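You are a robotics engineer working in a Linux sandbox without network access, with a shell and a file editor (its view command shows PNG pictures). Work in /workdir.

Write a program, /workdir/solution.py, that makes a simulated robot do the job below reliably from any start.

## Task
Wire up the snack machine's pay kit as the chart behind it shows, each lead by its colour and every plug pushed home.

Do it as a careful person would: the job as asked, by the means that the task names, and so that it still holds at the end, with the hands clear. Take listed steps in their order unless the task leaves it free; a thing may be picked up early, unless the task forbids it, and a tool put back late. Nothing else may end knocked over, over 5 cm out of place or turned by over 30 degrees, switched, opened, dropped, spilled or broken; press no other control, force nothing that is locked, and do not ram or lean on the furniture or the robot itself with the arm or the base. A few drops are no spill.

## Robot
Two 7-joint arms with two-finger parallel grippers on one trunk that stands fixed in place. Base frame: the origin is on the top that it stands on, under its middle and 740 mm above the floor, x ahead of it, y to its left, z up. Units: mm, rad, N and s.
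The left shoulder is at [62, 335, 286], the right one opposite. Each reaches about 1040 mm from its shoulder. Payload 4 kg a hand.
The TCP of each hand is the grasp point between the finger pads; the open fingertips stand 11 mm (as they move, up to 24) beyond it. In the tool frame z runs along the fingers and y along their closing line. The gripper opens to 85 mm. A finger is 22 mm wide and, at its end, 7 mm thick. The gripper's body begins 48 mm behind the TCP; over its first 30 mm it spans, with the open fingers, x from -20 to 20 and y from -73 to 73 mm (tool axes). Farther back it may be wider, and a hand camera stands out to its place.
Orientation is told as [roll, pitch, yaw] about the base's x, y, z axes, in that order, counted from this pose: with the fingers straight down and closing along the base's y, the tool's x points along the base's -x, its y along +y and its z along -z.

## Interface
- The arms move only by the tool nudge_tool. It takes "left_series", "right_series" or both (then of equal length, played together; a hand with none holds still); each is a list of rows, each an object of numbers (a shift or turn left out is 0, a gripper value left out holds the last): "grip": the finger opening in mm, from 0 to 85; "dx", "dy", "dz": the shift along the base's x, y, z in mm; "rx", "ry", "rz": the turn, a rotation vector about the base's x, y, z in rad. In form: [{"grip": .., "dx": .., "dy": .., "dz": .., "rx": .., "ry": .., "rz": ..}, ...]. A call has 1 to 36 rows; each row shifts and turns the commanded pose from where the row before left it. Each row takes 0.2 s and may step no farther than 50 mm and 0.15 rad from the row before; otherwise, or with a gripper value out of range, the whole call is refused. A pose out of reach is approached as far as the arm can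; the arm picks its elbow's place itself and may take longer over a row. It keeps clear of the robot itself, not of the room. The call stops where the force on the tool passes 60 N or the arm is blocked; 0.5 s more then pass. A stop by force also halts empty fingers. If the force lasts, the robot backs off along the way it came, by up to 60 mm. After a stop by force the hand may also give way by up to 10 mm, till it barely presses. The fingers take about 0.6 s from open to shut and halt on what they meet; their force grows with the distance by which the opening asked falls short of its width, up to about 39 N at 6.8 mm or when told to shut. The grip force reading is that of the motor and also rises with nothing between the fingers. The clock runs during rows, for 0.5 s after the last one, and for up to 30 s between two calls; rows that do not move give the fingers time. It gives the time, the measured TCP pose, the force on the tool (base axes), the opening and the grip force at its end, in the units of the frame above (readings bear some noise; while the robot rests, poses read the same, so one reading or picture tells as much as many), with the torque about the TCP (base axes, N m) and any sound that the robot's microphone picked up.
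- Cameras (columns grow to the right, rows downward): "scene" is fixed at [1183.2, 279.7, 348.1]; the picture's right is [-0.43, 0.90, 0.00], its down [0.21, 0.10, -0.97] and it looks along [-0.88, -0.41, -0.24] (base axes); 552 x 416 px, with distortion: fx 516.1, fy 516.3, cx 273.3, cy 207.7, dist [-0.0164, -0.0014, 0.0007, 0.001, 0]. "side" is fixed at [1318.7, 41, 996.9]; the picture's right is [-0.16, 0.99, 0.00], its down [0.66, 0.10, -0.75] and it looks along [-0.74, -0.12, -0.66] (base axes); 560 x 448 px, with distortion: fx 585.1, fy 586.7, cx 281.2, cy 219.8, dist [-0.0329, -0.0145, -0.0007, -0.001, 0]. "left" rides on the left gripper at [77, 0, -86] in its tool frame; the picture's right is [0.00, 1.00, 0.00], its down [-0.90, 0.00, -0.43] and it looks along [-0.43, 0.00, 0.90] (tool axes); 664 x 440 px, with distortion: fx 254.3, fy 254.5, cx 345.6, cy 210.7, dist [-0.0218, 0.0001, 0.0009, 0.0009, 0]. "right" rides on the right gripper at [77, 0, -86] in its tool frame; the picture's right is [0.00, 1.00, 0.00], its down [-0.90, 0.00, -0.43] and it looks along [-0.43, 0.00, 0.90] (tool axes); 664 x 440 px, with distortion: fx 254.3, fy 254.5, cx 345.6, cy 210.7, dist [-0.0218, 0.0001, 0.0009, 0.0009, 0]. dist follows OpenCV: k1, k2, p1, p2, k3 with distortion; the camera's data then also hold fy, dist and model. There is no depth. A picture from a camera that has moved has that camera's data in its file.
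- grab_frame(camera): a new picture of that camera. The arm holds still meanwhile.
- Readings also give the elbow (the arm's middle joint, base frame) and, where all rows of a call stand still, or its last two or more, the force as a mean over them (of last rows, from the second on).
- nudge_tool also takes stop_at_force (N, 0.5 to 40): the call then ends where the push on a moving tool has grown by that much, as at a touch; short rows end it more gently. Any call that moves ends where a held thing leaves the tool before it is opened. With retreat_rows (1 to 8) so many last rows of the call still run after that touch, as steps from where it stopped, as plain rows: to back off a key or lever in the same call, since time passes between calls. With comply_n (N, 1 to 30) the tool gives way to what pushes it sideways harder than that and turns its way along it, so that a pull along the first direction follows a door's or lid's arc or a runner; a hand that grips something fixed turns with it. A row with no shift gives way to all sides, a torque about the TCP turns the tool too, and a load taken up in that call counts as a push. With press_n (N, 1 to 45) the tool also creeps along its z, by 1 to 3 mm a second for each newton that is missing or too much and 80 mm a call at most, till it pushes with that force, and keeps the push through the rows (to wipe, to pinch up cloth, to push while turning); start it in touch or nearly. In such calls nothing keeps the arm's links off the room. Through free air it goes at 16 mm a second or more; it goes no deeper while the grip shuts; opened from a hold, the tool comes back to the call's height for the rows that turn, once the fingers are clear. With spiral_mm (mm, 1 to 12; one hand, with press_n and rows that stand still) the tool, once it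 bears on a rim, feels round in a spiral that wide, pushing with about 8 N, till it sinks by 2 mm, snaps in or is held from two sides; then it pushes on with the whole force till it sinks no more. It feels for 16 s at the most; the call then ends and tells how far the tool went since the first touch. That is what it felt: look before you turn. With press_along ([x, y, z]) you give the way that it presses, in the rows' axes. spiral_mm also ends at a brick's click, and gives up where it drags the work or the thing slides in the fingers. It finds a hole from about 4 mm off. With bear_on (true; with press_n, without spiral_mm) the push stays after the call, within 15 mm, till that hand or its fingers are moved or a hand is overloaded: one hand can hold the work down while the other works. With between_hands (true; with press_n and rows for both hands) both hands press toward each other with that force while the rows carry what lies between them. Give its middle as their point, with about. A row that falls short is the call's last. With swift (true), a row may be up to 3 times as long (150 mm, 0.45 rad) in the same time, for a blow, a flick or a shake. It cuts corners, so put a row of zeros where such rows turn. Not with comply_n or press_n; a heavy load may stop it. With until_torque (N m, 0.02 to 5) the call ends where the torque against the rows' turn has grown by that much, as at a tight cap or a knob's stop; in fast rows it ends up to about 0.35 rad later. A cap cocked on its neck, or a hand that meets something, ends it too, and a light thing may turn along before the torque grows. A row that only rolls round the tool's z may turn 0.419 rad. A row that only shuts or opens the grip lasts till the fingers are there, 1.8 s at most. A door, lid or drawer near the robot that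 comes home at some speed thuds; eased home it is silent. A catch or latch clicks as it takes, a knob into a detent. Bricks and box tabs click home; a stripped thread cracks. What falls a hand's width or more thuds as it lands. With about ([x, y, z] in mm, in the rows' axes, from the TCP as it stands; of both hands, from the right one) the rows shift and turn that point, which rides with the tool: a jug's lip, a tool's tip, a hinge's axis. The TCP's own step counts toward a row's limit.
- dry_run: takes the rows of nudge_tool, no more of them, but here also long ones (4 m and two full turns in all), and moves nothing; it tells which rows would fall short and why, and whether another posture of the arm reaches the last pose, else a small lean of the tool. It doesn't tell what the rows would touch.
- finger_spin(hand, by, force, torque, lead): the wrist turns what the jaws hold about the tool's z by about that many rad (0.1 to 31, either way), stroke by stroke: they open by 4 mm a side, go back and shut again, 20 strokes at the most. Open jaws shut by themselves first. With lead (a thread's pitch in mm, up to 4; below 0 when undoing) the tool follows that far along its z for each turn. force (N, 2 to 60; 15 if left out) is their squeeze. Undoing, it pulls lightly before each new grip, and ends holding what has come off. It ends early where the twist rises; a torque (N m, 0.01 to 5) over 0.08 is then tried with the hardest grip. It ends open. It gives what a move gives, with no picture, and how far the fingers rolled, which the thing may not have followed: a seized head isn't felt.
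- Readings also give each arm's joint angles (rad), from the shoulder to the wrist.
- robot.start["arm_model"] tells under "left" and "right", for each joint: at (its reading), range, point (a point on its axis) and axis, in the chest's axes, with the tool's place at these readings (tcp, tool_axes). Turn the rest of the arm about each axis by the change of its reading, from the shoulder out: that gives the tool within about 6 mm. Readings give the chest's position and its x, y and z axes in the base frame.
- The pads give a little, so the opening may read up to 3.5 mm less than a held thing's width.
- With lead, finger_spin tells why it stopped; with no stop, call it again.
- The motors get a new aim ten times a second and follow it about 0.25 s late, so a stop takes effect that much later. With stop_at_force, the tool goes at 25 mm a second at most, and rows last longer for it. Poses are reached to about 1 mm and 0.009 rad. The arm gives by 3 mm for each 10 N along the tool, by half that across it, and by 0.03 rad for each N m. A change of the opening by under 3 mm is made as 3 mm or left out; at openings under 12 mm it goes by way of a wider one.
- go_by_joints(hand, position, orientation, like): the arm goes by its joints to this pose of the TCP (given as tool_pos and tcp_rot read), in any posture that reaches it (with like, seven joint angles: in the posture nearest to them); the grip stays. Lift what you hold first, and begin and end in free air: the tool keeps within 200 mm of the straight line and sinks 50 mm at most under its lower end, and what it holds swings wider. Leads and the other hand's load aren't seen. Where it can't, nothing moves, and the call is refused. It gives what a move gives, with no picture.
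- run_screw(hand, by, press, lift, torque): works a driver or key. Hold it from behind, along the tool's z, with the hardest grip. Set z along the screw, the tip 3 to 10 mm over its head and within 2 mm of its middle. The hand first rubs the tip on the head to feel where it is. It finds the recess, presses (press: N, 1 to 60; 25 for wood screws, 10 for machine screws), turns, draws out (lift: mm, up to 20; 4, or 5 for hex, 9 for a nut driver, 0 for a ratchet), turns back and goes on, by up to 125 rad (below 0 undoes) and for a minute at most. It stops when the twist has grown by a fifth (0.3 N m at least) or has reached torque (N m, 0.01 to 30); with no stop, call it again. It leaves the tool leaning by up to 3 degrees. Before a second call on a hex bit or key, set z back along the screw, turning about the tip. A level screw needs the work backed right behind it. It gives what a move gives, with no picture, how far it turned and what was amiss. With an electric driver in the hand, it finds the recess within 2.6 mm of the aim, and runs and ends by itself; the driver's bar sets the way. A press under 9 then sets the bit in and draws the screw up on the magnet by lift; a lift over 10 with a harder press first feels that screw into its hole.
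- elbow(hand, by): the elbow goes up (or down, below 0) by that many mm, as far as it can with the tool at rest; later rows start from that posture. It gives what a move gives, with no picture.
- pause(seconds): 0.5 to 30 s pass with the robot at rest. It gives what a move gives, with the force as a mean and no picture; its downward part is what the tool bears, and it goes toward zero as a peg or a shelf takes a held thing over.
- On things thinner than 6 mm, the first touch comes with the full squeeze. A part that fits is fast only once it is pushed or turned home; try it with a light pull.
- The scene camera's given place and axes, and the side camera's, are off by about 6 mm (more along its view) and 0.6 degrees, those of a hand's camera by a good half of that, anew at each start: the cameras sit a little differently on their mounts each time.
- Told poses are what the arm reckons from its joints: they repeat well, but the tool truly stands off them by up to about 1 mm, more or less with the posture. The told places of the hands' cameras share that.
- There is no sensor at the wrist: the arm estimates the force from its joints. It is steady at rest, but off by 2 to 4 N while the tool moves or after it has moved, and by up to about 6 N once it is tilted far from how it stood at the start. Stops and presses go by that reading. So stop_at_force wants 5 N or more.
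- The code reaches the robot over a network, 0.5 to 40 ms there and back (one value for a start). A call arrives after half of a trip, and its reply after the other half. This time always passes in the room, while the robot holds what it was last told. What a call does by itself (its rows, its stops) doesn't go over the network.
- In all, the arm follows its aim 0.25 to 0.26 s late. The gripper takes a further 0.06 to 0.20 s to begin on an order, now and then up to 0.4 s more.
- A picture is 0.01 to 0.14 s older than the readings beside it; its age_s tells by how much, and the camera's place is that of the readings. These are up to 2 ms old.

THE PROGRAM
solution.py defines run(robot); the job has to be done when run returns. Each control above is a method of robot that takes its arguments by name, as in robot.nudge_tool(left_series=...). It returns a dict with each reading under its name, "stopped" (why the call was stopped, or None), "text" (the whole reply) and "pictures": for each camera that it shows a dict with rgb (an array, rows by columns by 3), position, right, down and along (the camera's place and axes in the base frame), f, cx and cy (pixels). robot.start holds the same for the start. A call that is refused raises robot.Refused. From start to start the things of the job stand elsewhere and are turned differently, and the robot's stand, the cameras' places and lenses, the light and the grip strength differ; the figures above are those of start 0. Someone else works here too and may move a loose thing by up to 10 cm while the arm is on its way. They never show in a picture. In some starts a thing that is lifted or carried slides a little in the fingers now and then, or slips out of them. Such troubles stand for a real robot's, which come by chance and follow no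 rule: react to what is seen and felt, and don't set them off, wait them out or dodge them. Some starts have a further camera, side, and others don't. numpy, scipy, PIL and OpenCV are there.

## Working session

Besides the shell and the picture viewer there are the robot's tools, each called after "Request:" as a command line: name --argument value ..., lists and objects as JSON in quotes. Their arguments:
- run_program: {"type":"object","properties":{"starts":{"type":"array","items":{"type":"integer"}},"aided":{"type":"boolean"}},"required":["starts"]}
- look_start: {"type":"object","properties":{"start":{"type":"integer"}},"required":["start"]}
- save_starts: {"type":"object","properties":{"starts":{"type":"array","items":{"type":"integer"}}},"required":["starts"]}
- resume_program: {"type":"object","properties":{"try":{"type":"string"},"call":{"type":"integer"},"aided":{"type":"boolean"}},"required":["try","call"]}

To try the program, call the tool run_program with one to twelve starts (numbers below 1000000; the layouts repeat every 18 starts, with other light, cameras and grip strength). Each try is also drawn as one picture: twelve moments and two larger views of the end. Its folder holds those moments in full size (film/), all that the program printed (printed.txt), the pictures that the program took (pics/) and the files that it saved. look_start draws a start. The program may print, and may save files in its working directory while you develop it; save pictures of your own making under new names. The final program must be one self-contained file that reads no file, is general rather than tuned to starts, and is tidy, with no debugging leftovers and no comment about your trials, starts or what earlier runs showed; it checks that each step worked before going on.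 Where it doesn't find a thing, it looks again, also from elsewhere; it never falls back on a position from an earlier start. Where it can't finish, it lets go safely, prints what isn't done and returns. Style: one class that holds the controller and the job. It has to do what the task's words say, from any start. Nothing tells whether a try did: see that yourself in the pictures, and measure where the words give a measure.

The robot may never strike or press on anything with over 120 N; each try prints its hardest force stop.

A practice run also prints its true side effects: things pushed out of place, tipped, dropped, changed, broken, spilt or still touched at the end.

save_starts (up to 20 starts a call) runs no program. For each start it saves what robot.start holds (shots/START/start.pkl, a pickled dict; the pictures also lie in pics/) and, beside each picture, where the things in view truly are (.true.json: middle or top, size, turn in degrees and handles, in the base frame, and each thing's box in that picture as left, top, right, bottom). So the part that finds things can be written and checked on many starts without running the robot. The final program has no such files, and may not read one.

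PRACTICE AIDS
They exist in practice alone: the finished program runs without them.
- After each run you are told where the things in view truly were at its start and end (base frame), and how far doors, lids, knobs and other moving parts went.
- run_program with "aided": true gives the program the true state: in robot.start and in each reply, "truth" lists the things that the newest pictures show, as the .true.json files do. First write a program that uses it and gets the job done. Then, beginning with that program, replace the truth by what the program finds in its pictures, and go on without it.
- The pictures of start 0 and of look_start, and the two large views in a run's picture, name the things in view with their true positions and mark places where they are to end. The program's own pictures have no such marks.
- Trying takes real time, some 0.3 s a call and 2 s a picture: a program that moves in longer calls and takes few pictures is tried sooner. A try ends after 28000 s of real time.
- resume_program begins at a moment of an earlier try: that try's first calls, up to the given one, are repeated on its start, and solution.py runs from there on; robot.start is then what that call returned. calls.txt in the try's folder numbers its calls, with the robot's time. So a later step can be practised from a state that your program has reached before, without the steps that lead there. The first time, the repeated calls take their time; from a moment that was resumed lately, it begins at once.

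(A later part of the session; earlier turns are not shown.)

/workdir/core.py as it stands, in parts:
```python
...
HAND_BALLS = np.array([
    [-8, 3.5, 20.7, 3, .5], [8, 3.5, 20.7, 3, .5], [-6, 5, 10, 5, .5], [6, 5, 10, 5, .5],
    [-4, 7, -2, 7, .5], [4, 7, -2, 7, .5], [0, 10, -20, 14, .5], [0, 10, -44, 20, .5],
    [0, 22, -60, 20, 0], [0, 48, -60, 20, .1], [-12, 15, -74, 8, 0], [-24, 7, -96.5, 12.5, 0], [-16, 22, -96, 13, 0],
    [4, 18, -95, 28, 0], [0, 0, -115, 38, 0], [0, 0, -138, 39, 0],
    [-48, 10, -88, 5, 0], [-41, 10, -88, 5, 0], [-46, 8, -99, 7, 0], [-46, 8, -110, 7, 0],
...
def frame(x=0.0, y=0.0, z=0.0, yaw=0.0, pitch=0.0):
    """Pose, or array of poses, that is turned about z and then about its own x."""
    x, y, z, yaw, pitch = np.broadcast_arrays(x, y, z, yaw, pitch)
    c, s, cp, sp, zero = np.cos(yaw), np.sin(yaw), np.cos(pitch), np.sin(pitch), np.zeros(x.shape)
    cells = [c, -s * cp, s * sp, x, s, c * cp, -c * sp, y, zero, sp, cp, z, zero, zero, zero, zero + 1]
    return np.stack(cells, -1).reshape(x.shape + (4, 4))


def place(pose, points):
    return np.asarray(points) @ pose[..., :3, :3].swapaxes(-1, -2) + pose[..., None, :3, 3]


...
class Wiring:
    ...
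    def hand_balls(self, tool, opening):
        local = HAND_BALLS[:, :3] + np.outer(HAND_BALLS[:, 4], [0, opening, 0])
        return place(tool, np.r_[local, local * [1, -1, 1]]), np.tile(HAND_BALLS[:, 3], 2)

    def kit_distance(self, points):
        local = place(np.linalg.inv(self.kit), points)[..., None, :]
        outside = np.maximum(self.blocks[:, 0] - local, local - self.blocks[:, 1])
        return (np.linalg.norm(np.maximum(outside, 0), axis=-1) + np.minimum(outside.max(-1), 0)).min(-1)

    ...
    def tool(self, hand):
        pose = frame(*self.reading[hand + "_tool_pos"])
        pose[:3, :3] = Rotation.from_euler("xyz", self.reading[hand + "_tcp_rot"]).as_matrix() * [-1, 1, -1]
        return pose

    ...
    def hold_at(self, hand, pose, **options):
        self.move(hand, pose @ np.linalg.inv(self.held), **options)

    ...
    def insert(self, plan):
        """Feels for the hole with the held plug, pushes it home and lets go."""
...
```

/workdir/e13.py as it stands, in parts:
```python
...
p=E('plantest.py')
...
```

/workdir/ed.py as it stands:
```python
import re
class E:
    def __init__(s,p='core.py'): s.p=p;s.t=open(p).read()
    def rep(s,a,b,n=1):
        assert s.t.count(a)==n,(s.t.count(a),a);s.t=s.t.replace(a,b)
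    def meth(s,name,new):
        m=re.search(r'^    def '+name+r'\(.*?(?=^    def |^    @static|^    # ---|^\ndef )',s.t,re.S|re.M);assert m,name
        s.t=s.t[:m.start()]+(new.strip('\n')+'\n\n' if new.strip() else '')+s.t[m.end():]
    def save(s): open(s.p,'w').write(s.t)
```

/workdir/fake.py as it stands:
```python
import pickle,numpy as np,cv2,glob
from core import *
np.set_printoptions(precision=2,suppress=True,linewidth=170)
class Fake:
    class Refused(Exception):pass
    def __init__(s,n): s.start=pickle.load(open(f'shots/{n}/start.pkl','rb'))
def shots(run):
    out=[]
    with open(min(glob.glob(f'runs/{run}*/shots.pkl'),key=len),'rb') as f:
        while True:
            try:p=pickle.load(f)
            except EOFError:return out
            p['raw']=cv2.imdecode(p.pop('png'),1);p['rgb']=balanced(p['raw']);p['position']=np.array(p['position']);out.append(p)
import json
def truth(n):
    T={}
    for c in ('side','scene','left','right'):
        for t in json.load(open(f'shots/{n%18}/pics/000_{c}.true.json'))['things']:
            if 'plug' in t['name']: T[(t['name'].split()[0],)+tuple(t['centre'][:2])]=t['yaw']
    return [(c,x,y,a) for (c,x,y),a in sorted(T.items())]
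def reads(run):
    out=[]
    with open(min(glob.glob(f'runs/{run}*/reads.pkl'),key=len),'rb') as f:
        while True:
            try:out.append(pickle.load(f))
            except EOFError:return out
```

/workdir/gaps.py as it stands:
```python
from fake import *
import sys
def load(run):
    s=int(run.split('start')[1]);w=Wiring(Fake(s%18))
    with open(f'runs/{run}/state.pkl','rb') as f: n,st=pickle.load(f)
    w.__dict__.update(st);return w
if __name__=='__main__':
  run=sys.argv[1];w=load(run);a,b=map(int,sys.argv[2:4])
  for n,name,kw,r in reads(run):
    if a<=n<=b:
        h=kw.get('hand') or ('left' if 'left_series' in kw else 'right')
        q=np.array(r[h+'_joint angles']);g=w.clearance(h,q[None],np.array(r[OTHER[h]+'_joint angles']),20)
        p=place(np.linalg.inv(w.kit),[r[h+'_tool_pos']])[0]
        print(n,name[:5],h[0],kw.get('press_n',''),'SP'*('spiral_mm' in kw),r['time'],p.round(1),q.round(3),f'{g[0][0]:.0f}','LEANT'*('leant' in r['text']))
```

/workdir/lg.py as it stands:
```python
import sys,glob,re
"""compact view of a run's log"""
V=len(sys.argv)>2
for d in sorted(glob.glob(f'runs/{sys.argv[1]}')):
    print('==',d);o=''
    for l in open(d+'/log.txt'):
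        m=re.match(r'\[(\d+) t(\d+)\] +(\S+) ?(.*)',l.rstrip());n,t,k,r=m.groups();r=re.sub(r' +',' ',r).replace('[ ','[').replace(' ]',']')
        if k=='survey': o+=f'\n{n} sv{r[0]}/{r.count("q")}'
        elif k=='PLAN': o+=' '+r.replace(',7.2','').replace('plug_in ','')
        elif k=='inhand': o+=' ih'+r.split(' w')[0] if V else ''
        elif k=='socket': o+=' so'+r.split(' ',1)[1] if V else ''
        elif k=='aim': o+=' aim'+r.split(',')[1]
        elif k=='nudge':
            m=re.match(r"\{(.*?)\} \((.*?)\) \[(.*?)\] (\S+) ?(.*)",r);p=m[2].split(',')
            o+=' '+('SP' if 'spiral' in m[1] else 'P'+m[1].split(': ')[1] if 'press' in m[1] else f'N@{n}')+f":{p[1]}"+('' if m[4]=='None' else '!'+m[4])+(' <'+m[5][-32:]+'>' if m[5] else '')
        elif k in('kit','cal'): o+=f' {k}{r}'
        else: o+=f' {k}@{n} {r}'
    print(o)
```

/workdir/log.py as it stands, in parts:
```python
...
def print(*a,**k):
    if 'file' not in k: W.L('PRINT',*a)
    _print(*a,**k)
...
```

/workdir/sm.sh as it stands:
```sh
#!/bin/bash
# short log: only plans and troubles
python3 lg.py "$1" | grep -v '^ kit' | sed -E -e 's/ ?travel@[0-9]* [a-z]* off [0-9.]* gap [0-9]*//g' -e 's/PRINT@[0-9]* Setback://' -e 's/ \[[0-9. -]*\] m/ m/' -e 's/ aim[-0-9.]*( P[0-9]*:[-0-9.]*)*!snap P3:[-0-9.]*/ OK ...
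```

```bash
cd /workdir && sed -n '/^\[86 /,/^\[107 /p' runs/040_start98/log.txt | cut -c1-220; python3 gaps.py 040_start98 86 106; python3 - <<'E'
import sys; sys.path.insert(0,'/workdir')
from fake import *
for n,name,kw,r in reads('040_start98'):
    if 98<=n<=102: print(n,{k:(v if 'series' not in k else (len(v),v[0])) for k,v in kw.items()},r['left_contact_force'],r['left_gripper_width'],r['text'][-330:].replace('\n',' '))
E
```

```text
[86 t175] survey 3 r(-264.3,-160.6,7.2,36)q0.83 r(-149.7,-79.7,7.2,36)q0.75 y(-76.1,-67.4,7.2,29)q0.73 g(22.4,-146.1,7.2,17)q0.82 g(158.7,-105.6,7.2,17)q0.76 b(7.4,-30.4,7.2,-8)q0.68 b(279.0,-93.4,7.2,-16)q0.82
[86 t175] PLAN blue (279.0,-93.4,7.2,-16) -> 310 relocate left [-10   0   4   3] m26 spot(240.0,-65.0,7.2,0) h0.0/0.0  3s
[100 t197]   nudge {'stop_at_force': 6} (243.7,-60.1,53.3,1) [-2.54 -0.85  1.2 ] None stopped in row 1 (left hand): the force on the tool passed i
[107 t209] survey 1 r(-264.2,-160.6,7.2,36)q0.83 r(-149.8,-79.5,7.2,36)q0.75 y(-76.1,-67.3,7.2,29)q0.74 g(22.5,-146.0,7.2,16)q0.81 g(158.4,-105.9,7.2,16)q0.71 b(7.5,-30.5,7.2,-8)q0.68 b(245.9,-55.1,7.2,-2)q0.40
87 nudge l   180.8 [ 251.2 -104.4  201.4] [-0.    0.72 -0.04  1.19 -0.11  1.    0.51] 90 
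88 go_by l   183.3 [278.9 -93.   88.3] [-0.08  0.96 -0.08  1.05 -0.11  1.05  1.16] 36 
89 go_by l   184.0 [278.9 -93.   88.6] [-0.08  0.96 -0.08  1.05 -0.11  1.05  1.16] 36 
91 nudge l   186.1 [278.4 -94.2  57.8] [-0.07  1.   -0.07  1.07 -0.11  1.    1.16] 25 
92 nudge l   188.0 [277.7 -94.   28. ] [-0.07  1.04 -0.08  1.09 -0.1   0.94  1.16] 16 
93 nudge l   188.9 [278.8 -94.2  28.4] [-0.08  1.04 -0.09  1.09 -0.11  0.94  1.17] 15 
94 nudge l   189.8 [277.9 -94.2  28.5] [-0.08  1.04 -0.08  1.09 -0.1   0.94  1.16] 16 
95 nudge l   191.1 [277.9 -94.2  28.4] [-0.08  1.04 -0.08  1.09 -0.1   0.94  1.16] 16 
96 nudge l   192.4 [277.6 -94.2  89.1] [-0.08  0.96 -0.08  1.04 -0.1   1.06  1.14] 37 
97 go_by l   193.9 [239.7 -64.4  88.3] [-0.03  0.83 -0.02  1.35 -0.15  0.85  0.9 ] 43 
98 go_by l   194.6 [239.8 -64.5  88.4] [-0.03  0.83 -0.02  1.35 -0.15  0.85  0.9 ] 43 
99 nudge l   195.7 [243.1 -61.5  74.7] [ 0.01  0.85  0.02  1.33 -0.13  0.85  0.85] 41 
100 nudge l   196.6 [243.3 -61.2  74.5] [ 0.01  0.85  0.02  1.33 -0.12  0.85  0.84] 41 
101 nudge l   198.2 [243.3 -61.1  74.4] [ 0.01  0.85  0.03  1.33 -0.12  0.86  0.84] 42 
102 nudge l   199.5 [243.8 -61.6 134.2] [ 0.01  0.78  0.02  1.27 -0.11  0.99  0.83] 67 
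103 go_by l   202.4 [307.3 268.1 496.4] [-0.52  0.25  0.04  1.   -0.01  1.6   0.81] 176 
104 go_by r   205.1 [-386.3 -621.3  388.5] [-0.36  0.5   0.02  0.97 -0.05  1.42 -0.78] 239 
105 go_by r   207.0 [-196.1 -406.2  281.4] [ 0.11  0.5  -0.01  1.29 -0.06  1.24 -1.06] 239 
106 go_by r   208.9 [-170.5 -142.9  187.2] [ 0.59  0.5  -0.01  1.6  -0.09  1.06 -1.34] 221 
98 {'hand': 'left', 'position': [667.2916618230247, 302.277695957905, 88.25007364756954], 'orientation': [-5.251785673010545e-10, 0.17453292578216328, 2.3551287500661044], 'like': [-0.014298392232911628, 0.8275493263632541, 0.011837836194785734, 1.3435477568506524, -0.17839214812163018, 0.8571561268914314, 0.9174883799226414]} [1.1, -0.6, -3.5] 17.2 ight_contact_force: [1.3, -0.3, -0.6] right_moment: [-0.07, 0.07, -0.01] right_gripper_width: 85.1 right_finger_force: 0.0 right_joint angles: [-0.831, 0.496, 0.045, 0.658, -0.028, 1.595, -0.487] right_elbow: [191.2, -482.1, 656.0] chest position: [0.1, -0.1, 286.0] chest axes: [[1.0, 0.0, 0.0], [0.0, 1.0, 0.0], [0.0, 0.0, 1.0]]
99 {'left_series': (3, {'dx': 0.2648901419753429, 'dy': -0.13035853063200875, 'dz': -22.499999999631797, 'rx': 2.2327721052010056e-05, 'ry': 0.002105516693976, 'rz': 0.0018069032269631324})} [-22.2, 2.3, 47.1] 17.2 gripper_width: 85.1 right_finger_force: 0.1 right_joint angles: [-0.831, 0.496, 0.045, 0.656, -0.028, 1.597, -0.489] right_elbow: [191.2, -482.1, 656.0] left joints allow a turn about the tool's z of: [2.967, -4.538] chest position: [-0.2, -0.2, 286.0] chest axes: [[1.0, 0.0, 0.0011], [0.0, 1.0, 0.0005], [-0.0011, -0.0005, 1.0]]
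100 {'left_series': (3, {'dx': 0.0, 'dy': 0.0, 'dz': -22.911575371445203, 'rx': 0.0, 'ry': 0.0, 'rz': 0.0}), 'stop_at_force': 6} [-1.2, -2.4, 1.2] 17.2 ool's z of: [2.967, -4.538] chest position: [0.1, -0.1, 286.0] chest axes: [[1.0, 0.0, 0.0001], [0.0, 1.0, 0.0], [-0.0001, 0.0, 1.0]] stops so far: 1, the hardest at 67 N stopped in row 1 (left hand): the force on the tool passed its limit at 67 N (the readings are from after the stop); the commanded pose is now the measured one
101 {'left_series': (2, {'grip': 30.0})} [0.7, -1.7, -2.8] 29.7 ght_finger_force: 0.1 right_joint angles: [-0.831, 0.496, 0.045, 0.656, -0.028, 1.597, -0.489] right_elbow: [191.2, -482.1, 656.0] left joints allow a turn about the tool's z of: [2.967, -4.538] chest position: [0.1, -0.1, 286.0] chest axes: [[1.0, 0.0, 0.0], [0.0, 1.0, 0.0], [0.0, 0.0, 1.0]] stops so far: 1, the hardest at 67 N
102 {'left_series': (4, {'dx': 0.0, 'dy': 0.0, 'dz': 20.0, 'rx': 0.0, 'ry': 0.0, 'rz': 0.0})} [-0.2, -3.5, -2.2] 29.7 ght_finger_force: 0.1 right_joint angles: [-0.831, 0.496, 0.045, 0.656, -0.028, 1.597, -0.489] right_elbow: [191.2, -482.1, 656.0] left joints allow a turn about the tool's z of: [2.793, -4.363] chest position: [0.1, -0.1, 286.0] chest axes: [[1.0, 0.0, 0.0], [0.0, 1.0, 0.0], [0.0, 0.0, 1.0]] stops so far: 1, the hardest at 67 N
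```

```bash
cd /workdir && sed -n '/^\[334 /,/^\[407 /p' runs/040_start98/log.txt | cut -c1-160; cat vs.py; python3 - <<'E'
import sys; sys.path.insert(0,'/workdir')
from fake import *
print([(p['n'],p['cam']) for p in shots('040_start98') if 325<p['n']<490])
E
```

```text
[334 t606] survey 1 r(-149.2,-79.0,7.2,41)q0.75 y(-63.7,-96.5,7.2,37)q0.76
[334 t606] PLAN yellow (-63.7,-96.5,7.2,37) -> 75 plug_in right [1.5 0.  8.  6.1] m10  h0.0/0.0  0s
[347 t624]   inhand [-0.13 -0.51 -0.  ] q0.84 w17.2
[347 t624]   socket 75 [-0.33  0.15] q0.94
[347 t624]   aim (74.8,-13.4,39.6,0)
[351 t629]   nudge {'press_n': 10} (75.0,-18.7,40.4,-0) [-2.39 -9.9   1.4 ] None 
[352 t632]   nudge {'press_n': 16} (74.9,-18.6,40.5,-0) [ -3.31 -15.49   2.9 ] None 
[353 t634]   nudge {'press_n': 22} (75.0,-17.4,40.1,-0) [ -2.45 -21.71   5.3 ] None 
[354 t637]   nudge {'press_n': 28} (75.1,-17.1,40.0,-0) [ -6.48 -27.87   4.8 ] None 
[355 t639]   nudge {'press_n': 3} (75.3,-17.2,40.7,1) [ 0.5  -3.04 -0.7 ] None 
[359 t645]   nudge {'press_n': 10} (74.8,-19.0,40.4,-0) [-0.63 -9.83  2.6 ] None 
[360 t647]   nudge {'press_n': 16} (74.8,-18.9,40.7,-0) [ -4.93 -16.55   2.5 ] None 
[361 t650]   nudge {'press_n': 22} (74.6,-17.9,40.7,-0) [ -4.43 -20.58   3.2 ] None 
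[362 t652]   nudge {'press_n': 28} (74.9,-17.2,40.6,-0) [ -8.1  -27.66   3.5 ] None 
[363 t655]   nudge {'press_n': 3} (75.0,-17.0,40.8,0) [ 2.9  -3.18 -0.5 ] None 
[367 t660]   nudge {'press_n': 10} (75.3,-25.3,37.0,-0) [  0.15 -10.18   1.7 ] None 
[368 t662]   nudge {'press_n': 3} (75.3,-25.3,37.0,-0) [-0.42 -3.39  0.5 ] None 
[371 t667]   nudge {'press_n': 10} (75.3,-23.5,38.8,-0) [-4.16 -9.83  3.4 ] None 
[372 t669]   nudge {'press_n': 3} (75.1,-22.7,40.6,0) [-2.68 -2.83  2.1 ] None 
[376 t674]   nudge {'press_n': 10} (74.4,-18.8,40.5,-0) [ 0.36 -8.7   0.9 ] None 
[377 t677]   nudge {'press_n': 16} (74.5,-18.4,40.5,-0) [ -2.1  -15.84   3.2 ] None 
[378 t679]   nudge {'press_n': 22} (74.5,-17.9,40.3,-0) [ -1.25 -21.36   1.1 ] None 
[379 t682]   nudge {'press_n': 28} (74.7,-17.1,40.5,-0) [ -4.35 -27.86   4.5 ] None 
[380 t684]   nudge {'press_n': 3} (74.7,-17.1,40.6,0) [ 5.31 -2.89 -1.7 ] None 
[384 t690]   nudge {'press_n': 10} (74.7,-21.0,41.2,-0) [-2.25 -9.34  0.8 ] None 
[385 t692]   nudge {'press_n': 16} (74.7,-18.6,40.9,-0) [ -0.05 -15.91   0.  ] None 
[386 t695]   nudge {'press_n': 22} (75.0,-18.0,40.7,0) [ -4.71 -21.71   2.2 ] None 
[387 t697]   nudge {'press_n': 28} (74.8,-17.5,40.6,-0) [ -3.65 -27.86   2.9 ] None 
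[388 t700]   nudge {'press_n': 3} (75.1,-17.5,40.9,1) [ 3.04 -3.04 -3.7 ] None 
[392 t705]   nudge {'press_n': 10} (75.4,-25.1,36.2,-0) [-0.27 -9.33  1.6 ] None 
[393 t707]   nudge {'press_n': 3} (75.8,-25.1,36.3,0) [-0.78 -2.33  2.2 ] None 
[394 t708] RECOVER
[401 t718] PRINT Setback: the yellow plug did not go home.
[407 t728] survey 1 r(-145.0,-76.7,7.2,54)q0.66 y(-62.1,-94.6,7.2,36)q0.69
"""vs.py RUN n1 n2 ... : montage of the shots nearest at/after these calls (turned upright)"""
import sys
from fake import *
S=shots(sys.argv[1]);ims=[]
for n in map(int,sys.argv[2:]):
    p=next(p for p in S if p['n']>=n);im=p['raw'][...,::-1]
    if p['cam'] in HANDS: im=im[::-1,::-1]
    im=cv2.resize(np.ascontiguousarray(im),(664,440));cv2.putText(im,f"{p['n']} {p['cam']}",(5,20),0,.7,(255,0,255),2);ims.append(im)
while len(ims)%2: ims.append(ims[0]*0)
cv2.imwrite('v/s.png',np.vstack([np.hstack(ims[i:i+2]) for i in range(0,len(ims),2)]))
[(334, 'right'), (337, 'right'), (347, 'right'), (407, 'left'), (411, 'right'), (427, 'right'), (430, 'right'), (439, 'right'), (450, 'right'), (454, 'right'), (465, 'right'), (478, 'right'), (481, 'right'), (486, 'left')]
```

```bash
cd /workdir && cat > ins.py <<'E'
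"""ins.py GLOB: one line per insertion that needed more than one probe, plus stats"""
import sys,glob,re,collections
st=collections.defaultdict(list)
for f in sorted(sum((glob.glob(f'runs/{g}/log.txt') for g in sys.argv[1:]),[])):
    T=open(f).read()
    for blk in re.split(r'(?m)^(?=\[\d+ t\d+\] PLAN)',T):
        m=re.match(r'\[(\d+) t\d+\] PLAN (\w+) \(([^)]*)\) -> (-?\d+) plug_in (\w+) \[\s*([\d.]+)',blk)
        if not m or 'aim' not in blk: continue
        a=blk[blk.index('  aim'):];P=re.findall(r"press_n': (\d+)\} \(([^)]*)\) \[([^\]]*)\] (\S+)",a)
        probes=sum(p[0]=='3' for p in P);sn=[p[0] for p in P if 'snap' in p[3]]
        ih=re.findall(r'inhand \[([^\]]*)\] q(\S+)',blk)
        st[(m[2],m[5],int(m[4]))].append(f"{sn[0] if sn else 'X'}{'+'*(probes-1)}")
        if probes>1 or not sn: print(f[5:-8],m[1],m[2],m[3],m[4],m[5],'t'+m[6],'F'*('FLAT' in blk),ih[-1],probes,sn,' '.join(f"{p[0]}:{p[1].split(',')[1]}/{p[1].split(',')[2]}" for p in P[:4]))
for k,v in sorted(st.items()): print(k,dict(sorted(collections.Counter(v).items())))
E
python3 ins.py '040_*' '036_*' '032_*' | cut -c1-220
```

```text
032_start61 309 yellow -32.7,-198.9,7.2,-3 75 right t16.  ('-0.75  1.14 -0.02', '0.79') 2 ['22'] 10:-19.1/39.8 16:-17.7/39.6 22:-12.8/39.5 3:-13.2/40.0
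032_start62 329 yellow -63.3,-100.9,7.2,39 75 right t16.  ('-0.76  1.03 -0.04', '0.83') 7 [] 10:-20.5/40.7 16:-18.6/40.7 22:-18.3/40.7 28:-18.0/40.9
032_start70 49 yellow -324.0,-147.7,7.2,1 -310 right t13.  ('0.46 0.   0.09', '0.78') 2 ['16'] 10:-18.7/38.6 16:-18.1/38.9 22:-16.7/38.9 28:-16.2/38.9
032_start70 373 yellow -43.3,-146.0,7.2,1 75 right t16.  ('0.57 1.1  0.06', '0.81') 2 ['16'] 10:-18.6/39.8 16:-13.6/39.6 3:-13.7/39.8 10:-14.4/40.1
036_start41 120 red -152.6,-35.3,7.2,31 -75 right t13.  ('0.74 1.29 0.06', '0.75') 5 ['22'] 10:-21.1/40.2 3:-22.7/40.6 10:-20.8/40.7 3:-22.2/41.1
036_start41 239 yellow -7.5,-140.3,7.2,16 75 right t16.  ('0.6  0.44 0.08', '0.81') 7 [] 10:-19.3/39.4 3:-19.3/39.5 10:-19.1/39.8 3:-19.0/39.7
036_start41 299 yellow -6.1,-140.1,7.2,13 75 right t16. F ('0.53 1.55 0.08', '0.74') 2 ['22'] 10:-20.2/39.3 3:-20.3/39.9 10:-19.7/40.7 16:-18.4/40.5
036_start80 313 yellow -66.6,-97.9,7.2,40 75 right t10.  (' 0.59  1.29 -0.05', '0.73') 7 [] 10:-19.2/39.5 16:-19.1/39.8 22:-18.8/39.7 28:-17.3/38.9
036_start87 128 blue 179.1,-91.2,7.2,23 310 left t3.  ('-0.09  0.37  0.03', '0.82') 7 [] 10:-18.9/39.9 16:-17.3/40.2 22:-16.7/40.3 28:-15.3/41.5
040_start105 360 green 114.2,-98.8,7.2,-82 190 left t11.5  (' 0.16  3.16 -0.09', '0.71') 7 [] 10:-22.9/40.6 16:-20.2/40.9 22:-19.9/41.0 28:-19.9/41.0
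040_start107 242 yellow -27.9,-158.8,7.2,-24 75 right t16.  ('-0.98  2.41  0.06', '0.80') 7 [] 10:-25.6/38.8 3:-25.8/39.1 10:-25.5/40.4 3:-25.5/40.6
040_start97 211 green 99.6,-90.4,7.2,23 -25 left t1.5  ('-0.17 -0.09  0.03', '0.80') 2 ['16'] 10:-26.2/40.4 3:-24.5/39.7 10:-18.2/40.9 16:-13.1/40.1
040_start98 334 yellow -63.7,-96.5,7.2,37 75 right t1.5  ('-0.13 -0.51 -0.  ', '0.84') 7 [] 10:-18.7/40.4 16:-18.6/40.5 22:-17.4/40.1 28:-17.1/40.0
('blue', 'left', 310) {'16': 7, '22': 27, '28': 1, 'X++++++': 1}
('blue', 'right', 25) {'16': 8, '22': 27}
('green', 'left', -25) {'16': 6, '16+': 1, '22': 5}
('green', 'left', 190) {'16': 9, '22': 14, 'X++++++': 1}
('green', 'right', -25) {'16': 7, '22': 15, '28': 1}
('green', 'right', 190) {'16': 3, '22': 7, '28': 2}
('red', 'left', -190) {'16': 3, '22': 5}
('red', 'right', -190) {'16': 14, '22': 13}
('red', 'right', -75) {'16': 18, '22': 16, '22++++': 1}
('yellow', 'left', -310) {'16': 5, '22': 7}
('yellow', 'right', -310) {'16': 6, '16+': 1, '22': 16}
('yellow', 'right', 75) {'16': 7, '16+': 1, '22': 24, '22+': 2, '28': 1, 'X++++++': 5}
```

```bash
cd /workdir && python3 vs.py 040_start98 337 347 454 465 && cp v/s.png v/s1.png && python3 - <<'E'
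import sys; sys.path.insert(0,'/workdir')
from fake import *
print([(p['n'],p['cam']) for p in shots('040_start107') if 235<p['n']<330])
E
sed -n '/^\[242 /,/^\[330 /p' runs/040_start107/log.txt | cut -c1-130 | head -40
```

```text
[(242, 'right'), (245, 'right'), (256, 'right'), (301, 'right'), (303, 'right'), (308, 'left'), (325, 'right')]
[242 t473] survey 1 y(-27.9,-158.8,7.2,-24)q0.59 g(168.9,-85.1,7.2,-22)q0.64 b(26.3,-66.7,7.2,-7)q0.60
[242 t473] PLAN yellow (-27.9,-158.8,7.2,-24) -> 75 plug_in right [16.   0.   4.   3.8] m15  h0.0/0.0  4s
[245 t481] BACK True
[256 t496]   inhand [-0.98  2.41  0.06] q0.80 w17.3
[256 t496]   socket 75 [ 0.03 -0.43] q0.94
[256 t496]   aim (76.0,-16.9,39.6,0)
[259 t500]   nudge {'press_n': 10} (77.0,-25.6,38.8,-1) [ -0.34 -10.39   2.2 ] None 
[260 t503]   nudge {'press_n': 3} (77.4,-25.8,39.1,0) [-0.14 -2.97  1.5 ] None 
[264 t508]   nudge {'press_n': 10} (76.7,-25.5,40.4,-0) [ -1.97 -10.18   0.5 ] None 
[265 t510]   nudge {'press_n': 3} (77.0,-25.5,40.6,0) [ 0.07 -3.04 -0.6 ] None 
[269 t516]   nudge {'press_n': 10} (76.0,-27.5,37.6,-0) [-1.33 -9.83  2.7 ] None 
[270 t518]   nudge {'press_n': 3} (76.3,-27.6,37.4,0) [ 0.36 -3.18  2.  ] None 
[274 t524]   nudge {'press_n': 10} (76.7,-25.3,39.4,-0) [ -2.96 -10.33   3.7 ] None 
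[275 t526]   nudge {'press_n': 3} (77.0,-25.3,39.4,1) [-2.68 -2.69  3.6 ] None 
[279 t531]   nudge {'press_n': 10} (74.1,-27.7,38.5,-0) [-0.77 -9.97  0.8 ] None 
[280 t534]   nudge {'press_n': 3} (74.7,-27.7,39.0,0) [-0.92 -2.48  0.9 ] None 
[284 t539]   nudge {'press_n': 10} (75.6,-27.9,42.6,-0) [-0.84 -9.62  2.4 ] None 
[285 t542]   nudge {'press_n': 3} (76.0,-27.8,42.4,0) [ 0.36 -3.18  1.6 ] None 
[289 t547]   nudge {'press_n': 10} (75.7,-27.9,35.8,-0) [-1.83 -9.76  3.6 ] None 
[290 t550]   nudge {'press_n': 3} (76.4,-28.0,35.9,-0) [-0.14 -2.55  1.7 ] None 
[291 t550] RECOVER
[298 t560] PRINT Setback: the yellow plug did not go home.
[303 t568] survey 2 y(-30.3,-159.6,7.2,-19)q0.58 g(168.4,-84.9,7.2,-29)q0.62 b(25.5,-67.4,7.2,-12)q0.60
[303 t568] PLAN green (168.4,-84.9,7.2,-29) -> 190 relocate left [0 0 4 3] m19 spot(120.0,-48.0,7.2,0) h0.0/0.4  2s
[325 t607] survey 1 y(-29.9,-159.3,7.2,-19)q0.59 g(119.0,-49.6,7.2,0)q0.65 b(25.8,-67.1,7.2,-12)q0.60
[325 t607] PLAN green (119.0,-49.6,7.2,0) -> 190 plug_in left [11.5  0.   8.   4.7] m-5  h0.0/0.0  0s
[340 t631]   travel left off 0.018 gap 20
[342 t632]   inhand [0.49 0.37 0.  ] q0.78 w16.7
[342 t632]   socket 190 [0.78 0.33] q0.98
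[342 t632]   aim (190.3,-14.1,39.6,0)
[346 t638]   nudge {'press_n': 10} (190.6,-17.9,40.0,-0) [  1.64 -11.24  -4.  ] None 
[347 t640]   nudge {'press_n': 16} (190.5,-16.8,39.9,-0) [  2.77 -15.77  -4.1 ] None 
[348 t643]   nudge {'press_n': 22} (190.7,-12.4,40.2,-0) [  2.07 -22.13  -4.  ] snap 
[349 t645]   nudge {'press_n': 3} (190.9,-12.5,40.3,0) [-1.91 -3.89  1.2 ] None 
[357 t659] survey 1 y(-30.0,-159.7,7.2,-15)q0.64 b(25.6,-66.6,7.2,-8)q0.61
[357 t659] PLAN yellow (-30.0,-159.7,7.2,-15) -> 75 plug_in right [3. 0. 8. 6.] m11  h0.0/0.0  1s
[366 t674]   nudge {'press_n': 18} (-30.4,-168.3,31.4,-105) [-7.5   0.84 18.1 ] None 
[368 t677]   nudge {'press_n': 3} (-31.3,-168.3,31.5,-105) [-0.92 -0.64  3.5 ] None 
[368 t677] FLAT -0.1
[375 t684]   inhand [-0.73  0.25  0.07] q0.75 w16.7
```

View /workdir/v/s1.png

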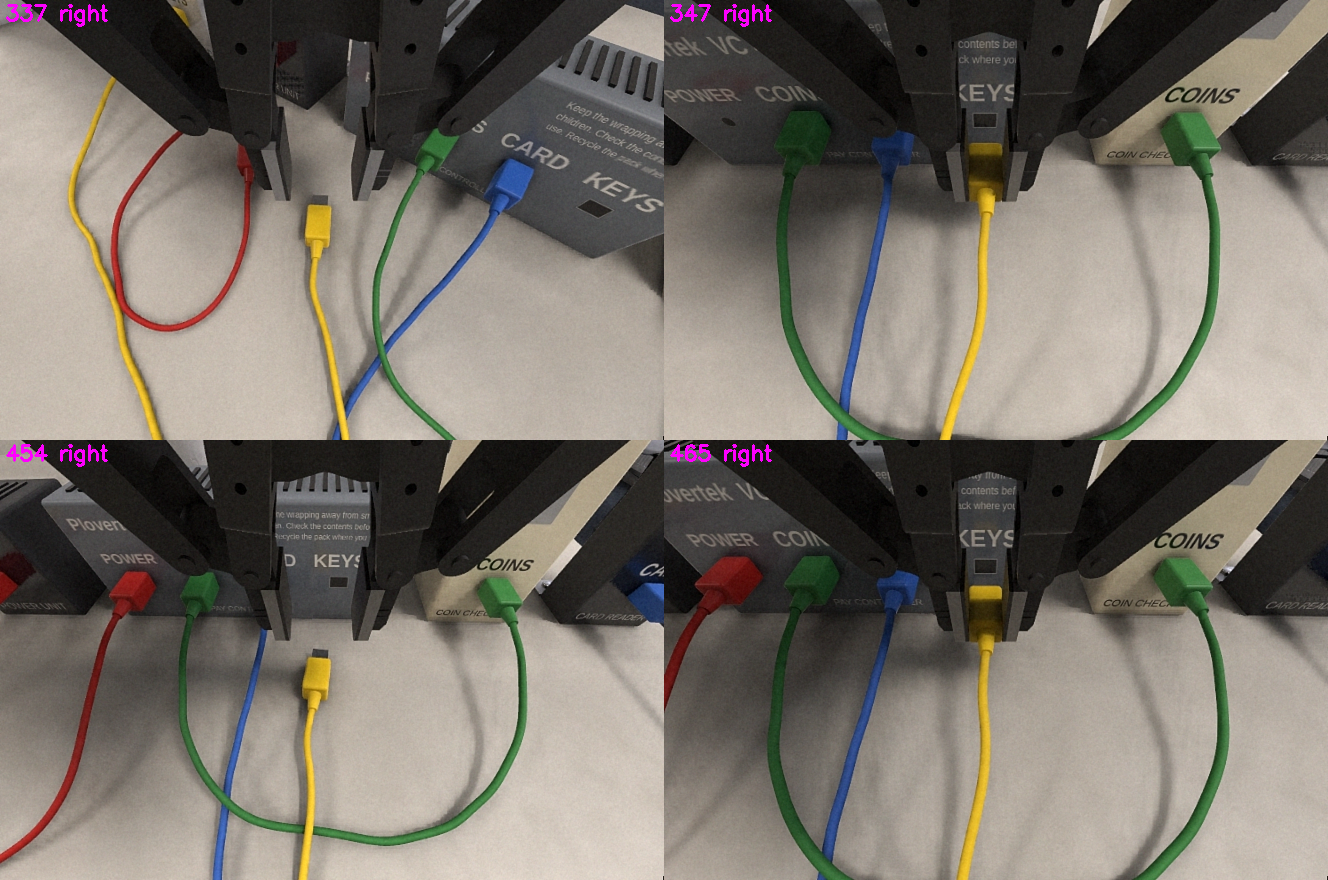

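```bash
cd /workdir && cat > /tmp/q.py <<'E'
import sys; sys.path.insert(0,'/workdir')
from gaps import *
np.set_printoptions(precision=1,suppress=True,linewidth=200)
w=load('040_start98')
R={n:r for n,name,kw,r in reads('040_start98')}
for n in (98,99,100):
    w.reading=R[n];T=w.tool('left')
    b,r=w.hand_balls(T,17);d=w.kit_distance(b)-r
    for i in np.argsort(d)[:4]: print(n,i%len(HAND_BALLS),HAND_BALLS[i%len(HAND_BALLS)],place(np.linalg.inv(w.kit),b[i:i+1]),d[i].round(1))
    print(np.array(R[n]['left_moment'])@T[:3,:3],np.array(R[n]['left_contact_force'])@T[:3,:3])
E
python3 /tmp/q.py
```

```text
98 16 [-48.  10. -88.   5.   0.] [[229.8  -2.  166.7]] 13.2
98 17 [-41.  10. -88.   5.   0.] [[229.8  -8.9 167.9]] 16.1
98 18 [-46.   8. -99.   7.   0.] [[231.8  -2.  177.9]] 22.3
98 11 [-24.    7.  -96.5  12.5   0. ] [[232.7 -24.2 179.3]] 26.7
[-0.1 -0.  -0.1] [ 0.6 -0.3  3.7]
99 16 [-48.  10. -88.   5.   0.] [[230.5  -2.7 155.5]] 4.6
99 17 [-41.  10. -88.   5.   0.] [[230.6  -9.7 156.4]] 8.8
99 18 [-46.   8. -99.   7.   0.] [[232.3  -3.2 166.7]] 12.4
99 11 [-24.    7.  -96.5  12.5   0. ] [[233.7 -25.3 167.1]] 19.9
[ 0.5 -1.8 -0.4] [-11.3  12.9 -49.2]
100 16 [-48.  10. -88.   5.   0.] [[230.   -2.9 155.6]] 4.4
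100 17 [-41.  10. -88.   5.   0.] [[230.1  -9.8 156.5]] 8.8
100 18 [-46.   8. -99.   7.   0.] [[231.7  -3.5 166.8]] 12.2
100 11 [-24.    7.  -96.5  12.5   0. ] [[233.3 -25.6 167.1]] 19.9
[ 0.2 -0.3 -0.1] [ 0.9  2.5 -1.2]
```

```bash
cd /workdir && cat > /tmp/e.py <<'E'
import sys; sys.path.insert(0,'/workdir')
from ed import E
e=E()
e.rep("""    [-48, 10, -88, 5, 0], [-41, 10, -88, 5, 0], [-46, 8, -99, 7, 0], [-46, 8, -110, 7, 0],
""","""    [-48, 6, -88, 5, 0], [-48, 18, -88, 5, 0], [-41, 18, -88, 5, 0], [-46, 16, -99, 7, 0], [-46, 16, -110, 7, 0],
""")
e.rep("""        self.hold_at(hand, frame(z=15) @ spot)
""","""        self.hold_at(hand, frame(z=15) @ spot, stop_at_force=15)
""")
e.save()
E
python3 /tmp/e.py; ./sm.sh 040_start105 210; ./sm.sh 040_start123 200; ./sm.sh 040_start141 200
```

```text
== runs/040_start105
47 yellow (-269,-24,-19) -> -310 R m31 OK
76 blue (287,-124,-38) -> 310 REL L m-118 spot(150,-160,-0) RECOVER@83   the blue plug is no longer where it was seen.
95 blue (288,-110,19) -> 310 REL L m10 spot(150,-90,-0) 
122 blue (151,-88,15) -> 310 L m-3 OK
153 red (-198,-154,-15) -> -190 R m37 OK
181 red (-61,-190,-40) -> -75 R m37 OK
207 yellow (-6,-120,-18) -> 75 REL R m40 spot(-30,-200,-0) h1.6/0.0 
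227 blue (21,-197,14) -> 25 R m26 OK
254 green (219,-184,-51) -> 190 pull R None m-99 at(121,-279,26,-144)[-116.68 28.03 0.] 
271 green (131,-202,-74) -> 190 pull R None m-65 at(25,-256,24,21)[-29.71 40.21 0.] 
287 green (109,-99,-83) -> -25 R m35 RECOVER@299   the green plug does not sit right in the fingers.
315 green (111,-101,-79) -> -25 R m34 P18:-103.1 P3:-103.0 FLAT@327 -5.8 RECOVER@332   the green plug does not sit right in the fingers. seated@352 proud []
360 green (114,-98,-82) -> 190 L m-0 aim-17.3 P10:-22.9 P16:-20.2 P22:-19.9 P28:-19.9 P3:-19.8 P10:-25.1 P3:-24.2 P10:-22.3 P16:-19.6 P22:-19.5 P28:-19.3 P3:-19.3 P10:-22.2 P16:-19.5 P22:-19.2 P28:-18.9 P3:-18.
435 green (107,-99,-83) -> -25 R m32 P18:-102.3 P3:-102.2 FLAT@449 -6.0 OK
474 green (134,-191,-70) -> 190 pull R None m-71 at(63,-235,24,36)[-62.57 49.85 0.] COV 
492 green (63,-123,-30) -> 190 REL L m38 spot(90,-48,-0) 
519 green (91,-46,-3) -> 190 L m-4 P18:-57.4 P3:-56.8 FLAT@536 -5.6 OK
556 yellow (-70,-152,-5) -> 75 pull R None m-39 at(-74,-205,26,84)[34.76 -35.94 0.] COV 
572 yellow (-33,-189,-8) -> 75 R m14 OK seated@607 proud [] PRINT@608 All eight plugs are home.
== runs/040_start123
50 yellow (-270,-22,-19) -> -310 R m31 OK
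85 blue (286,-112,17) -> 310 REL L m5 spot(150,-90,0) 
111 blue (148,-87,14) -> 310 L m1 OK
144 red (-200,-152,-16) -> -190 R m37 OK
171 red (-64,-190,-40) -> -75 R m37 OK
201 blue (19,-195,14) -> 25 R m26 h0.2/0.0 OK
229 green (99,-105,-51) -> -25 REL L m49 spot(120,-90,0) h1.0/0.0 
254 green (214,-184,-48) -> 190 pull R None m-107 at(114,-302,26,-151)[-111.66 43.96 0.] 
271 yellow (-10,-121,-20) -> 75 REL R m8 spot(-60,-200,0) h0.6/0.1 
291 green (112,-94,-66) -> -25 R m30 OK
318 green (149,-196,-57) -> 190 REL R m12 spot(60,-65,0) RECOVER@321   another lead lies over the green plug.
326 green (146,-199,-54) -> 190 pull R None m-70 at(28,-274,24,168)[-64.01 47.98 0.] 
345 green (108,-197,-61) -> 190 REL R m19 spot(60,-65,0) 
363 green (60,-60,4) -> 190 L m-7 OK
395 yellow (-87,-186,-1) -> 75 R m10 BACK@398 True OK seated@431 proud [] PRINT@432 All eight plugs are home.
== runs/040_start141
50 yellow (-269,-23,-19) -> -310 R m31 OK
83 blue (286,-129,-19) -> 310 pull L None m-183 at(322,-189,25,-105)[-8.72 -49.23 0.] 
107 blue (331,-156,-11) -> 310 REL L m-105 spot(270,-120,0) 
140 blue (269,-121,-0) -> 310 REL L m-3 spot(150,-90,0) 
162 blue (153,-90,7) -> 310 L m1 OK
193 red (-199,-152,-16) -> -190 R m37 OK
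220 red (-62,-190,-40) -> -75 R m37 OK
247 yellow (-7,-121,-19) -> 75 REL R m26 spot(-60,-200,0) h1.7/0.1 
265 blue (16,-196,1) -> 25 R m28 h0.1/0.0 OK
293 green (101,-102,-71) -> -25 R m35 OK
320 green (219,-182,-62) -> 190 REL R m-3 spot(60,-65,0) 
337 green (61,-64,2) -> 190 L m-7 OK
364 yellow (-58,-200,0) -> 75 R m12 OK seated@407 proud [] PRINT@410 All eight plugs are home.
```

```bash
cd /workdir && grep survey runs/040_start141/log.txt | head -3 | cut -c1-330; grep survey runs/040_start105/log.txt | head -3 | cut -c1-330;  python3 - <<'E'
import sys; sys.path.insert(0,'/workdir')
from fake import *
print([(p['n'],p['cam']) for p in shots('040_start141') if 35<p['n']<110])
print([(p['n'],p['cam']) for p in shots('040_start105') if 35<p['n']<110])
E
python3 vs.py 040_start141 50 83 && cp v/s.png v/s1.png;  python3 vs.py 040_start105 76 79; python3 -c "
import cv2,numpy as np
cv2.imwrite('v/s.png',np.vstack([cv2.imread('v/s1.png'),cv2.imread('v/s.png')]))"
```

```text
[50 t121] survey 3 r(-199.2,-152.2,7.2,-15)q0.84 r(-66.0,-193.2,7.2,-17)q0.81 y(-269.2,-23.2,7.2,-19)q0.80 y(-10.3,-119.0,7.2,-19)q0.77 g(99.1,-106.2,7.2,-35)q0.70 g(213.9,-186.7,7.2,-35)q0.80 b(21.3,-196.7,7.2,18)q0.75 b(286.2,-111.5,7.2,17)q0.77
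[83 t174] survey 2 r(-199.3,-152.4,7.2,-16)q0.84 r(-66.0,-192.9,7.2,-17)q0.81 y(-7.6,-121.7,7.2,-19)q0.75 g(101.3,-107.3,7.2,-34)q0.70 g(215.8,-187.1,7.2,-35)q0.68 b(21.4,-197.1,7.2,18)q0.75 b(286.7,-129.9,7.2,-19)q0.39
[107 t227] survey 2 r(-199.2,-152.2,7.2,-16)q0.84 r(-66.1,-192.7,7.2,-17)q0.81 y(-7.9,-121.6,7.2,-18)q0.75 g(101.2,-106.9,7.2,-34)q0.69 g(216.2,-186.7,7.2,-36)q0.69 b(21.5,-196.8,7.2,19)q0.75 b(331.4,-156.3,7.2,-11)q0.61
[47 t109] survey 2 r(-198.7,-154.1,7.2,-15)q0.84 r(-64.4,-194.2,7.2,-18)q0.85 y(-269.6,-24.6,7.2,-19)q0.81 y(-6.1,-121.8,7.2,-19)q0.75 g(103.3,-106.3,7.2,-35)q0.73 g(219.1,-186.2,7.2,-35)q0.70 b(22.0,-197.8,7.2,18)q0.80 b(285.7,-121.6,7.2,-55)q0.55T
[76 t154] survey 2 r(-198.5,-153.8,7.2,-15)q0.84 r(-64.1,-194.0,7.2,-17)q0.85 y(-6.2,-120.9,7.2,-18)q0.76 g(103.7,-106.9,7.2,-35)q0.72 g(219.0,-186.3,7.2,-36)q0.71 b(22.6,-197.5,7.2,18)q0.81 b(287.1,-124.2,7.2,-38)q0.54T
[95 t203] survey 3 r(-198.0,-153.8,7.2,-15)q0.85 r(-65.3,-194.2,7.2,-18)q0.84 y(-7.6,-120.9,7.2,-19)q0.83 g(101.4,-106.5,7.2,-34)q0.79 g(217.2,-186.3,7.2,-35)q0.80 b(21.3,-198.2,7.2,18)q0.79 b(288.1,-110.9,7.2,19)q0.72
[(36, 'left'), (38, 'left'), (43, 'right'), (46, 'right'), (50, 'left'), (57, 'right'), (68, 'right'), (80, 'right'), (83, 'right'), (104, 'right'), (107, 'right')]
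[(37, 'left'), (39, 'left'), (44, 'right'), (47, 'right'), (52, 'right'), (61, 'right'), (73, 'right'), (76, 'right'), (83, 'left'), (89, 'right'), (93, 'right'), (95, 'right'), (102, 'left')]
```

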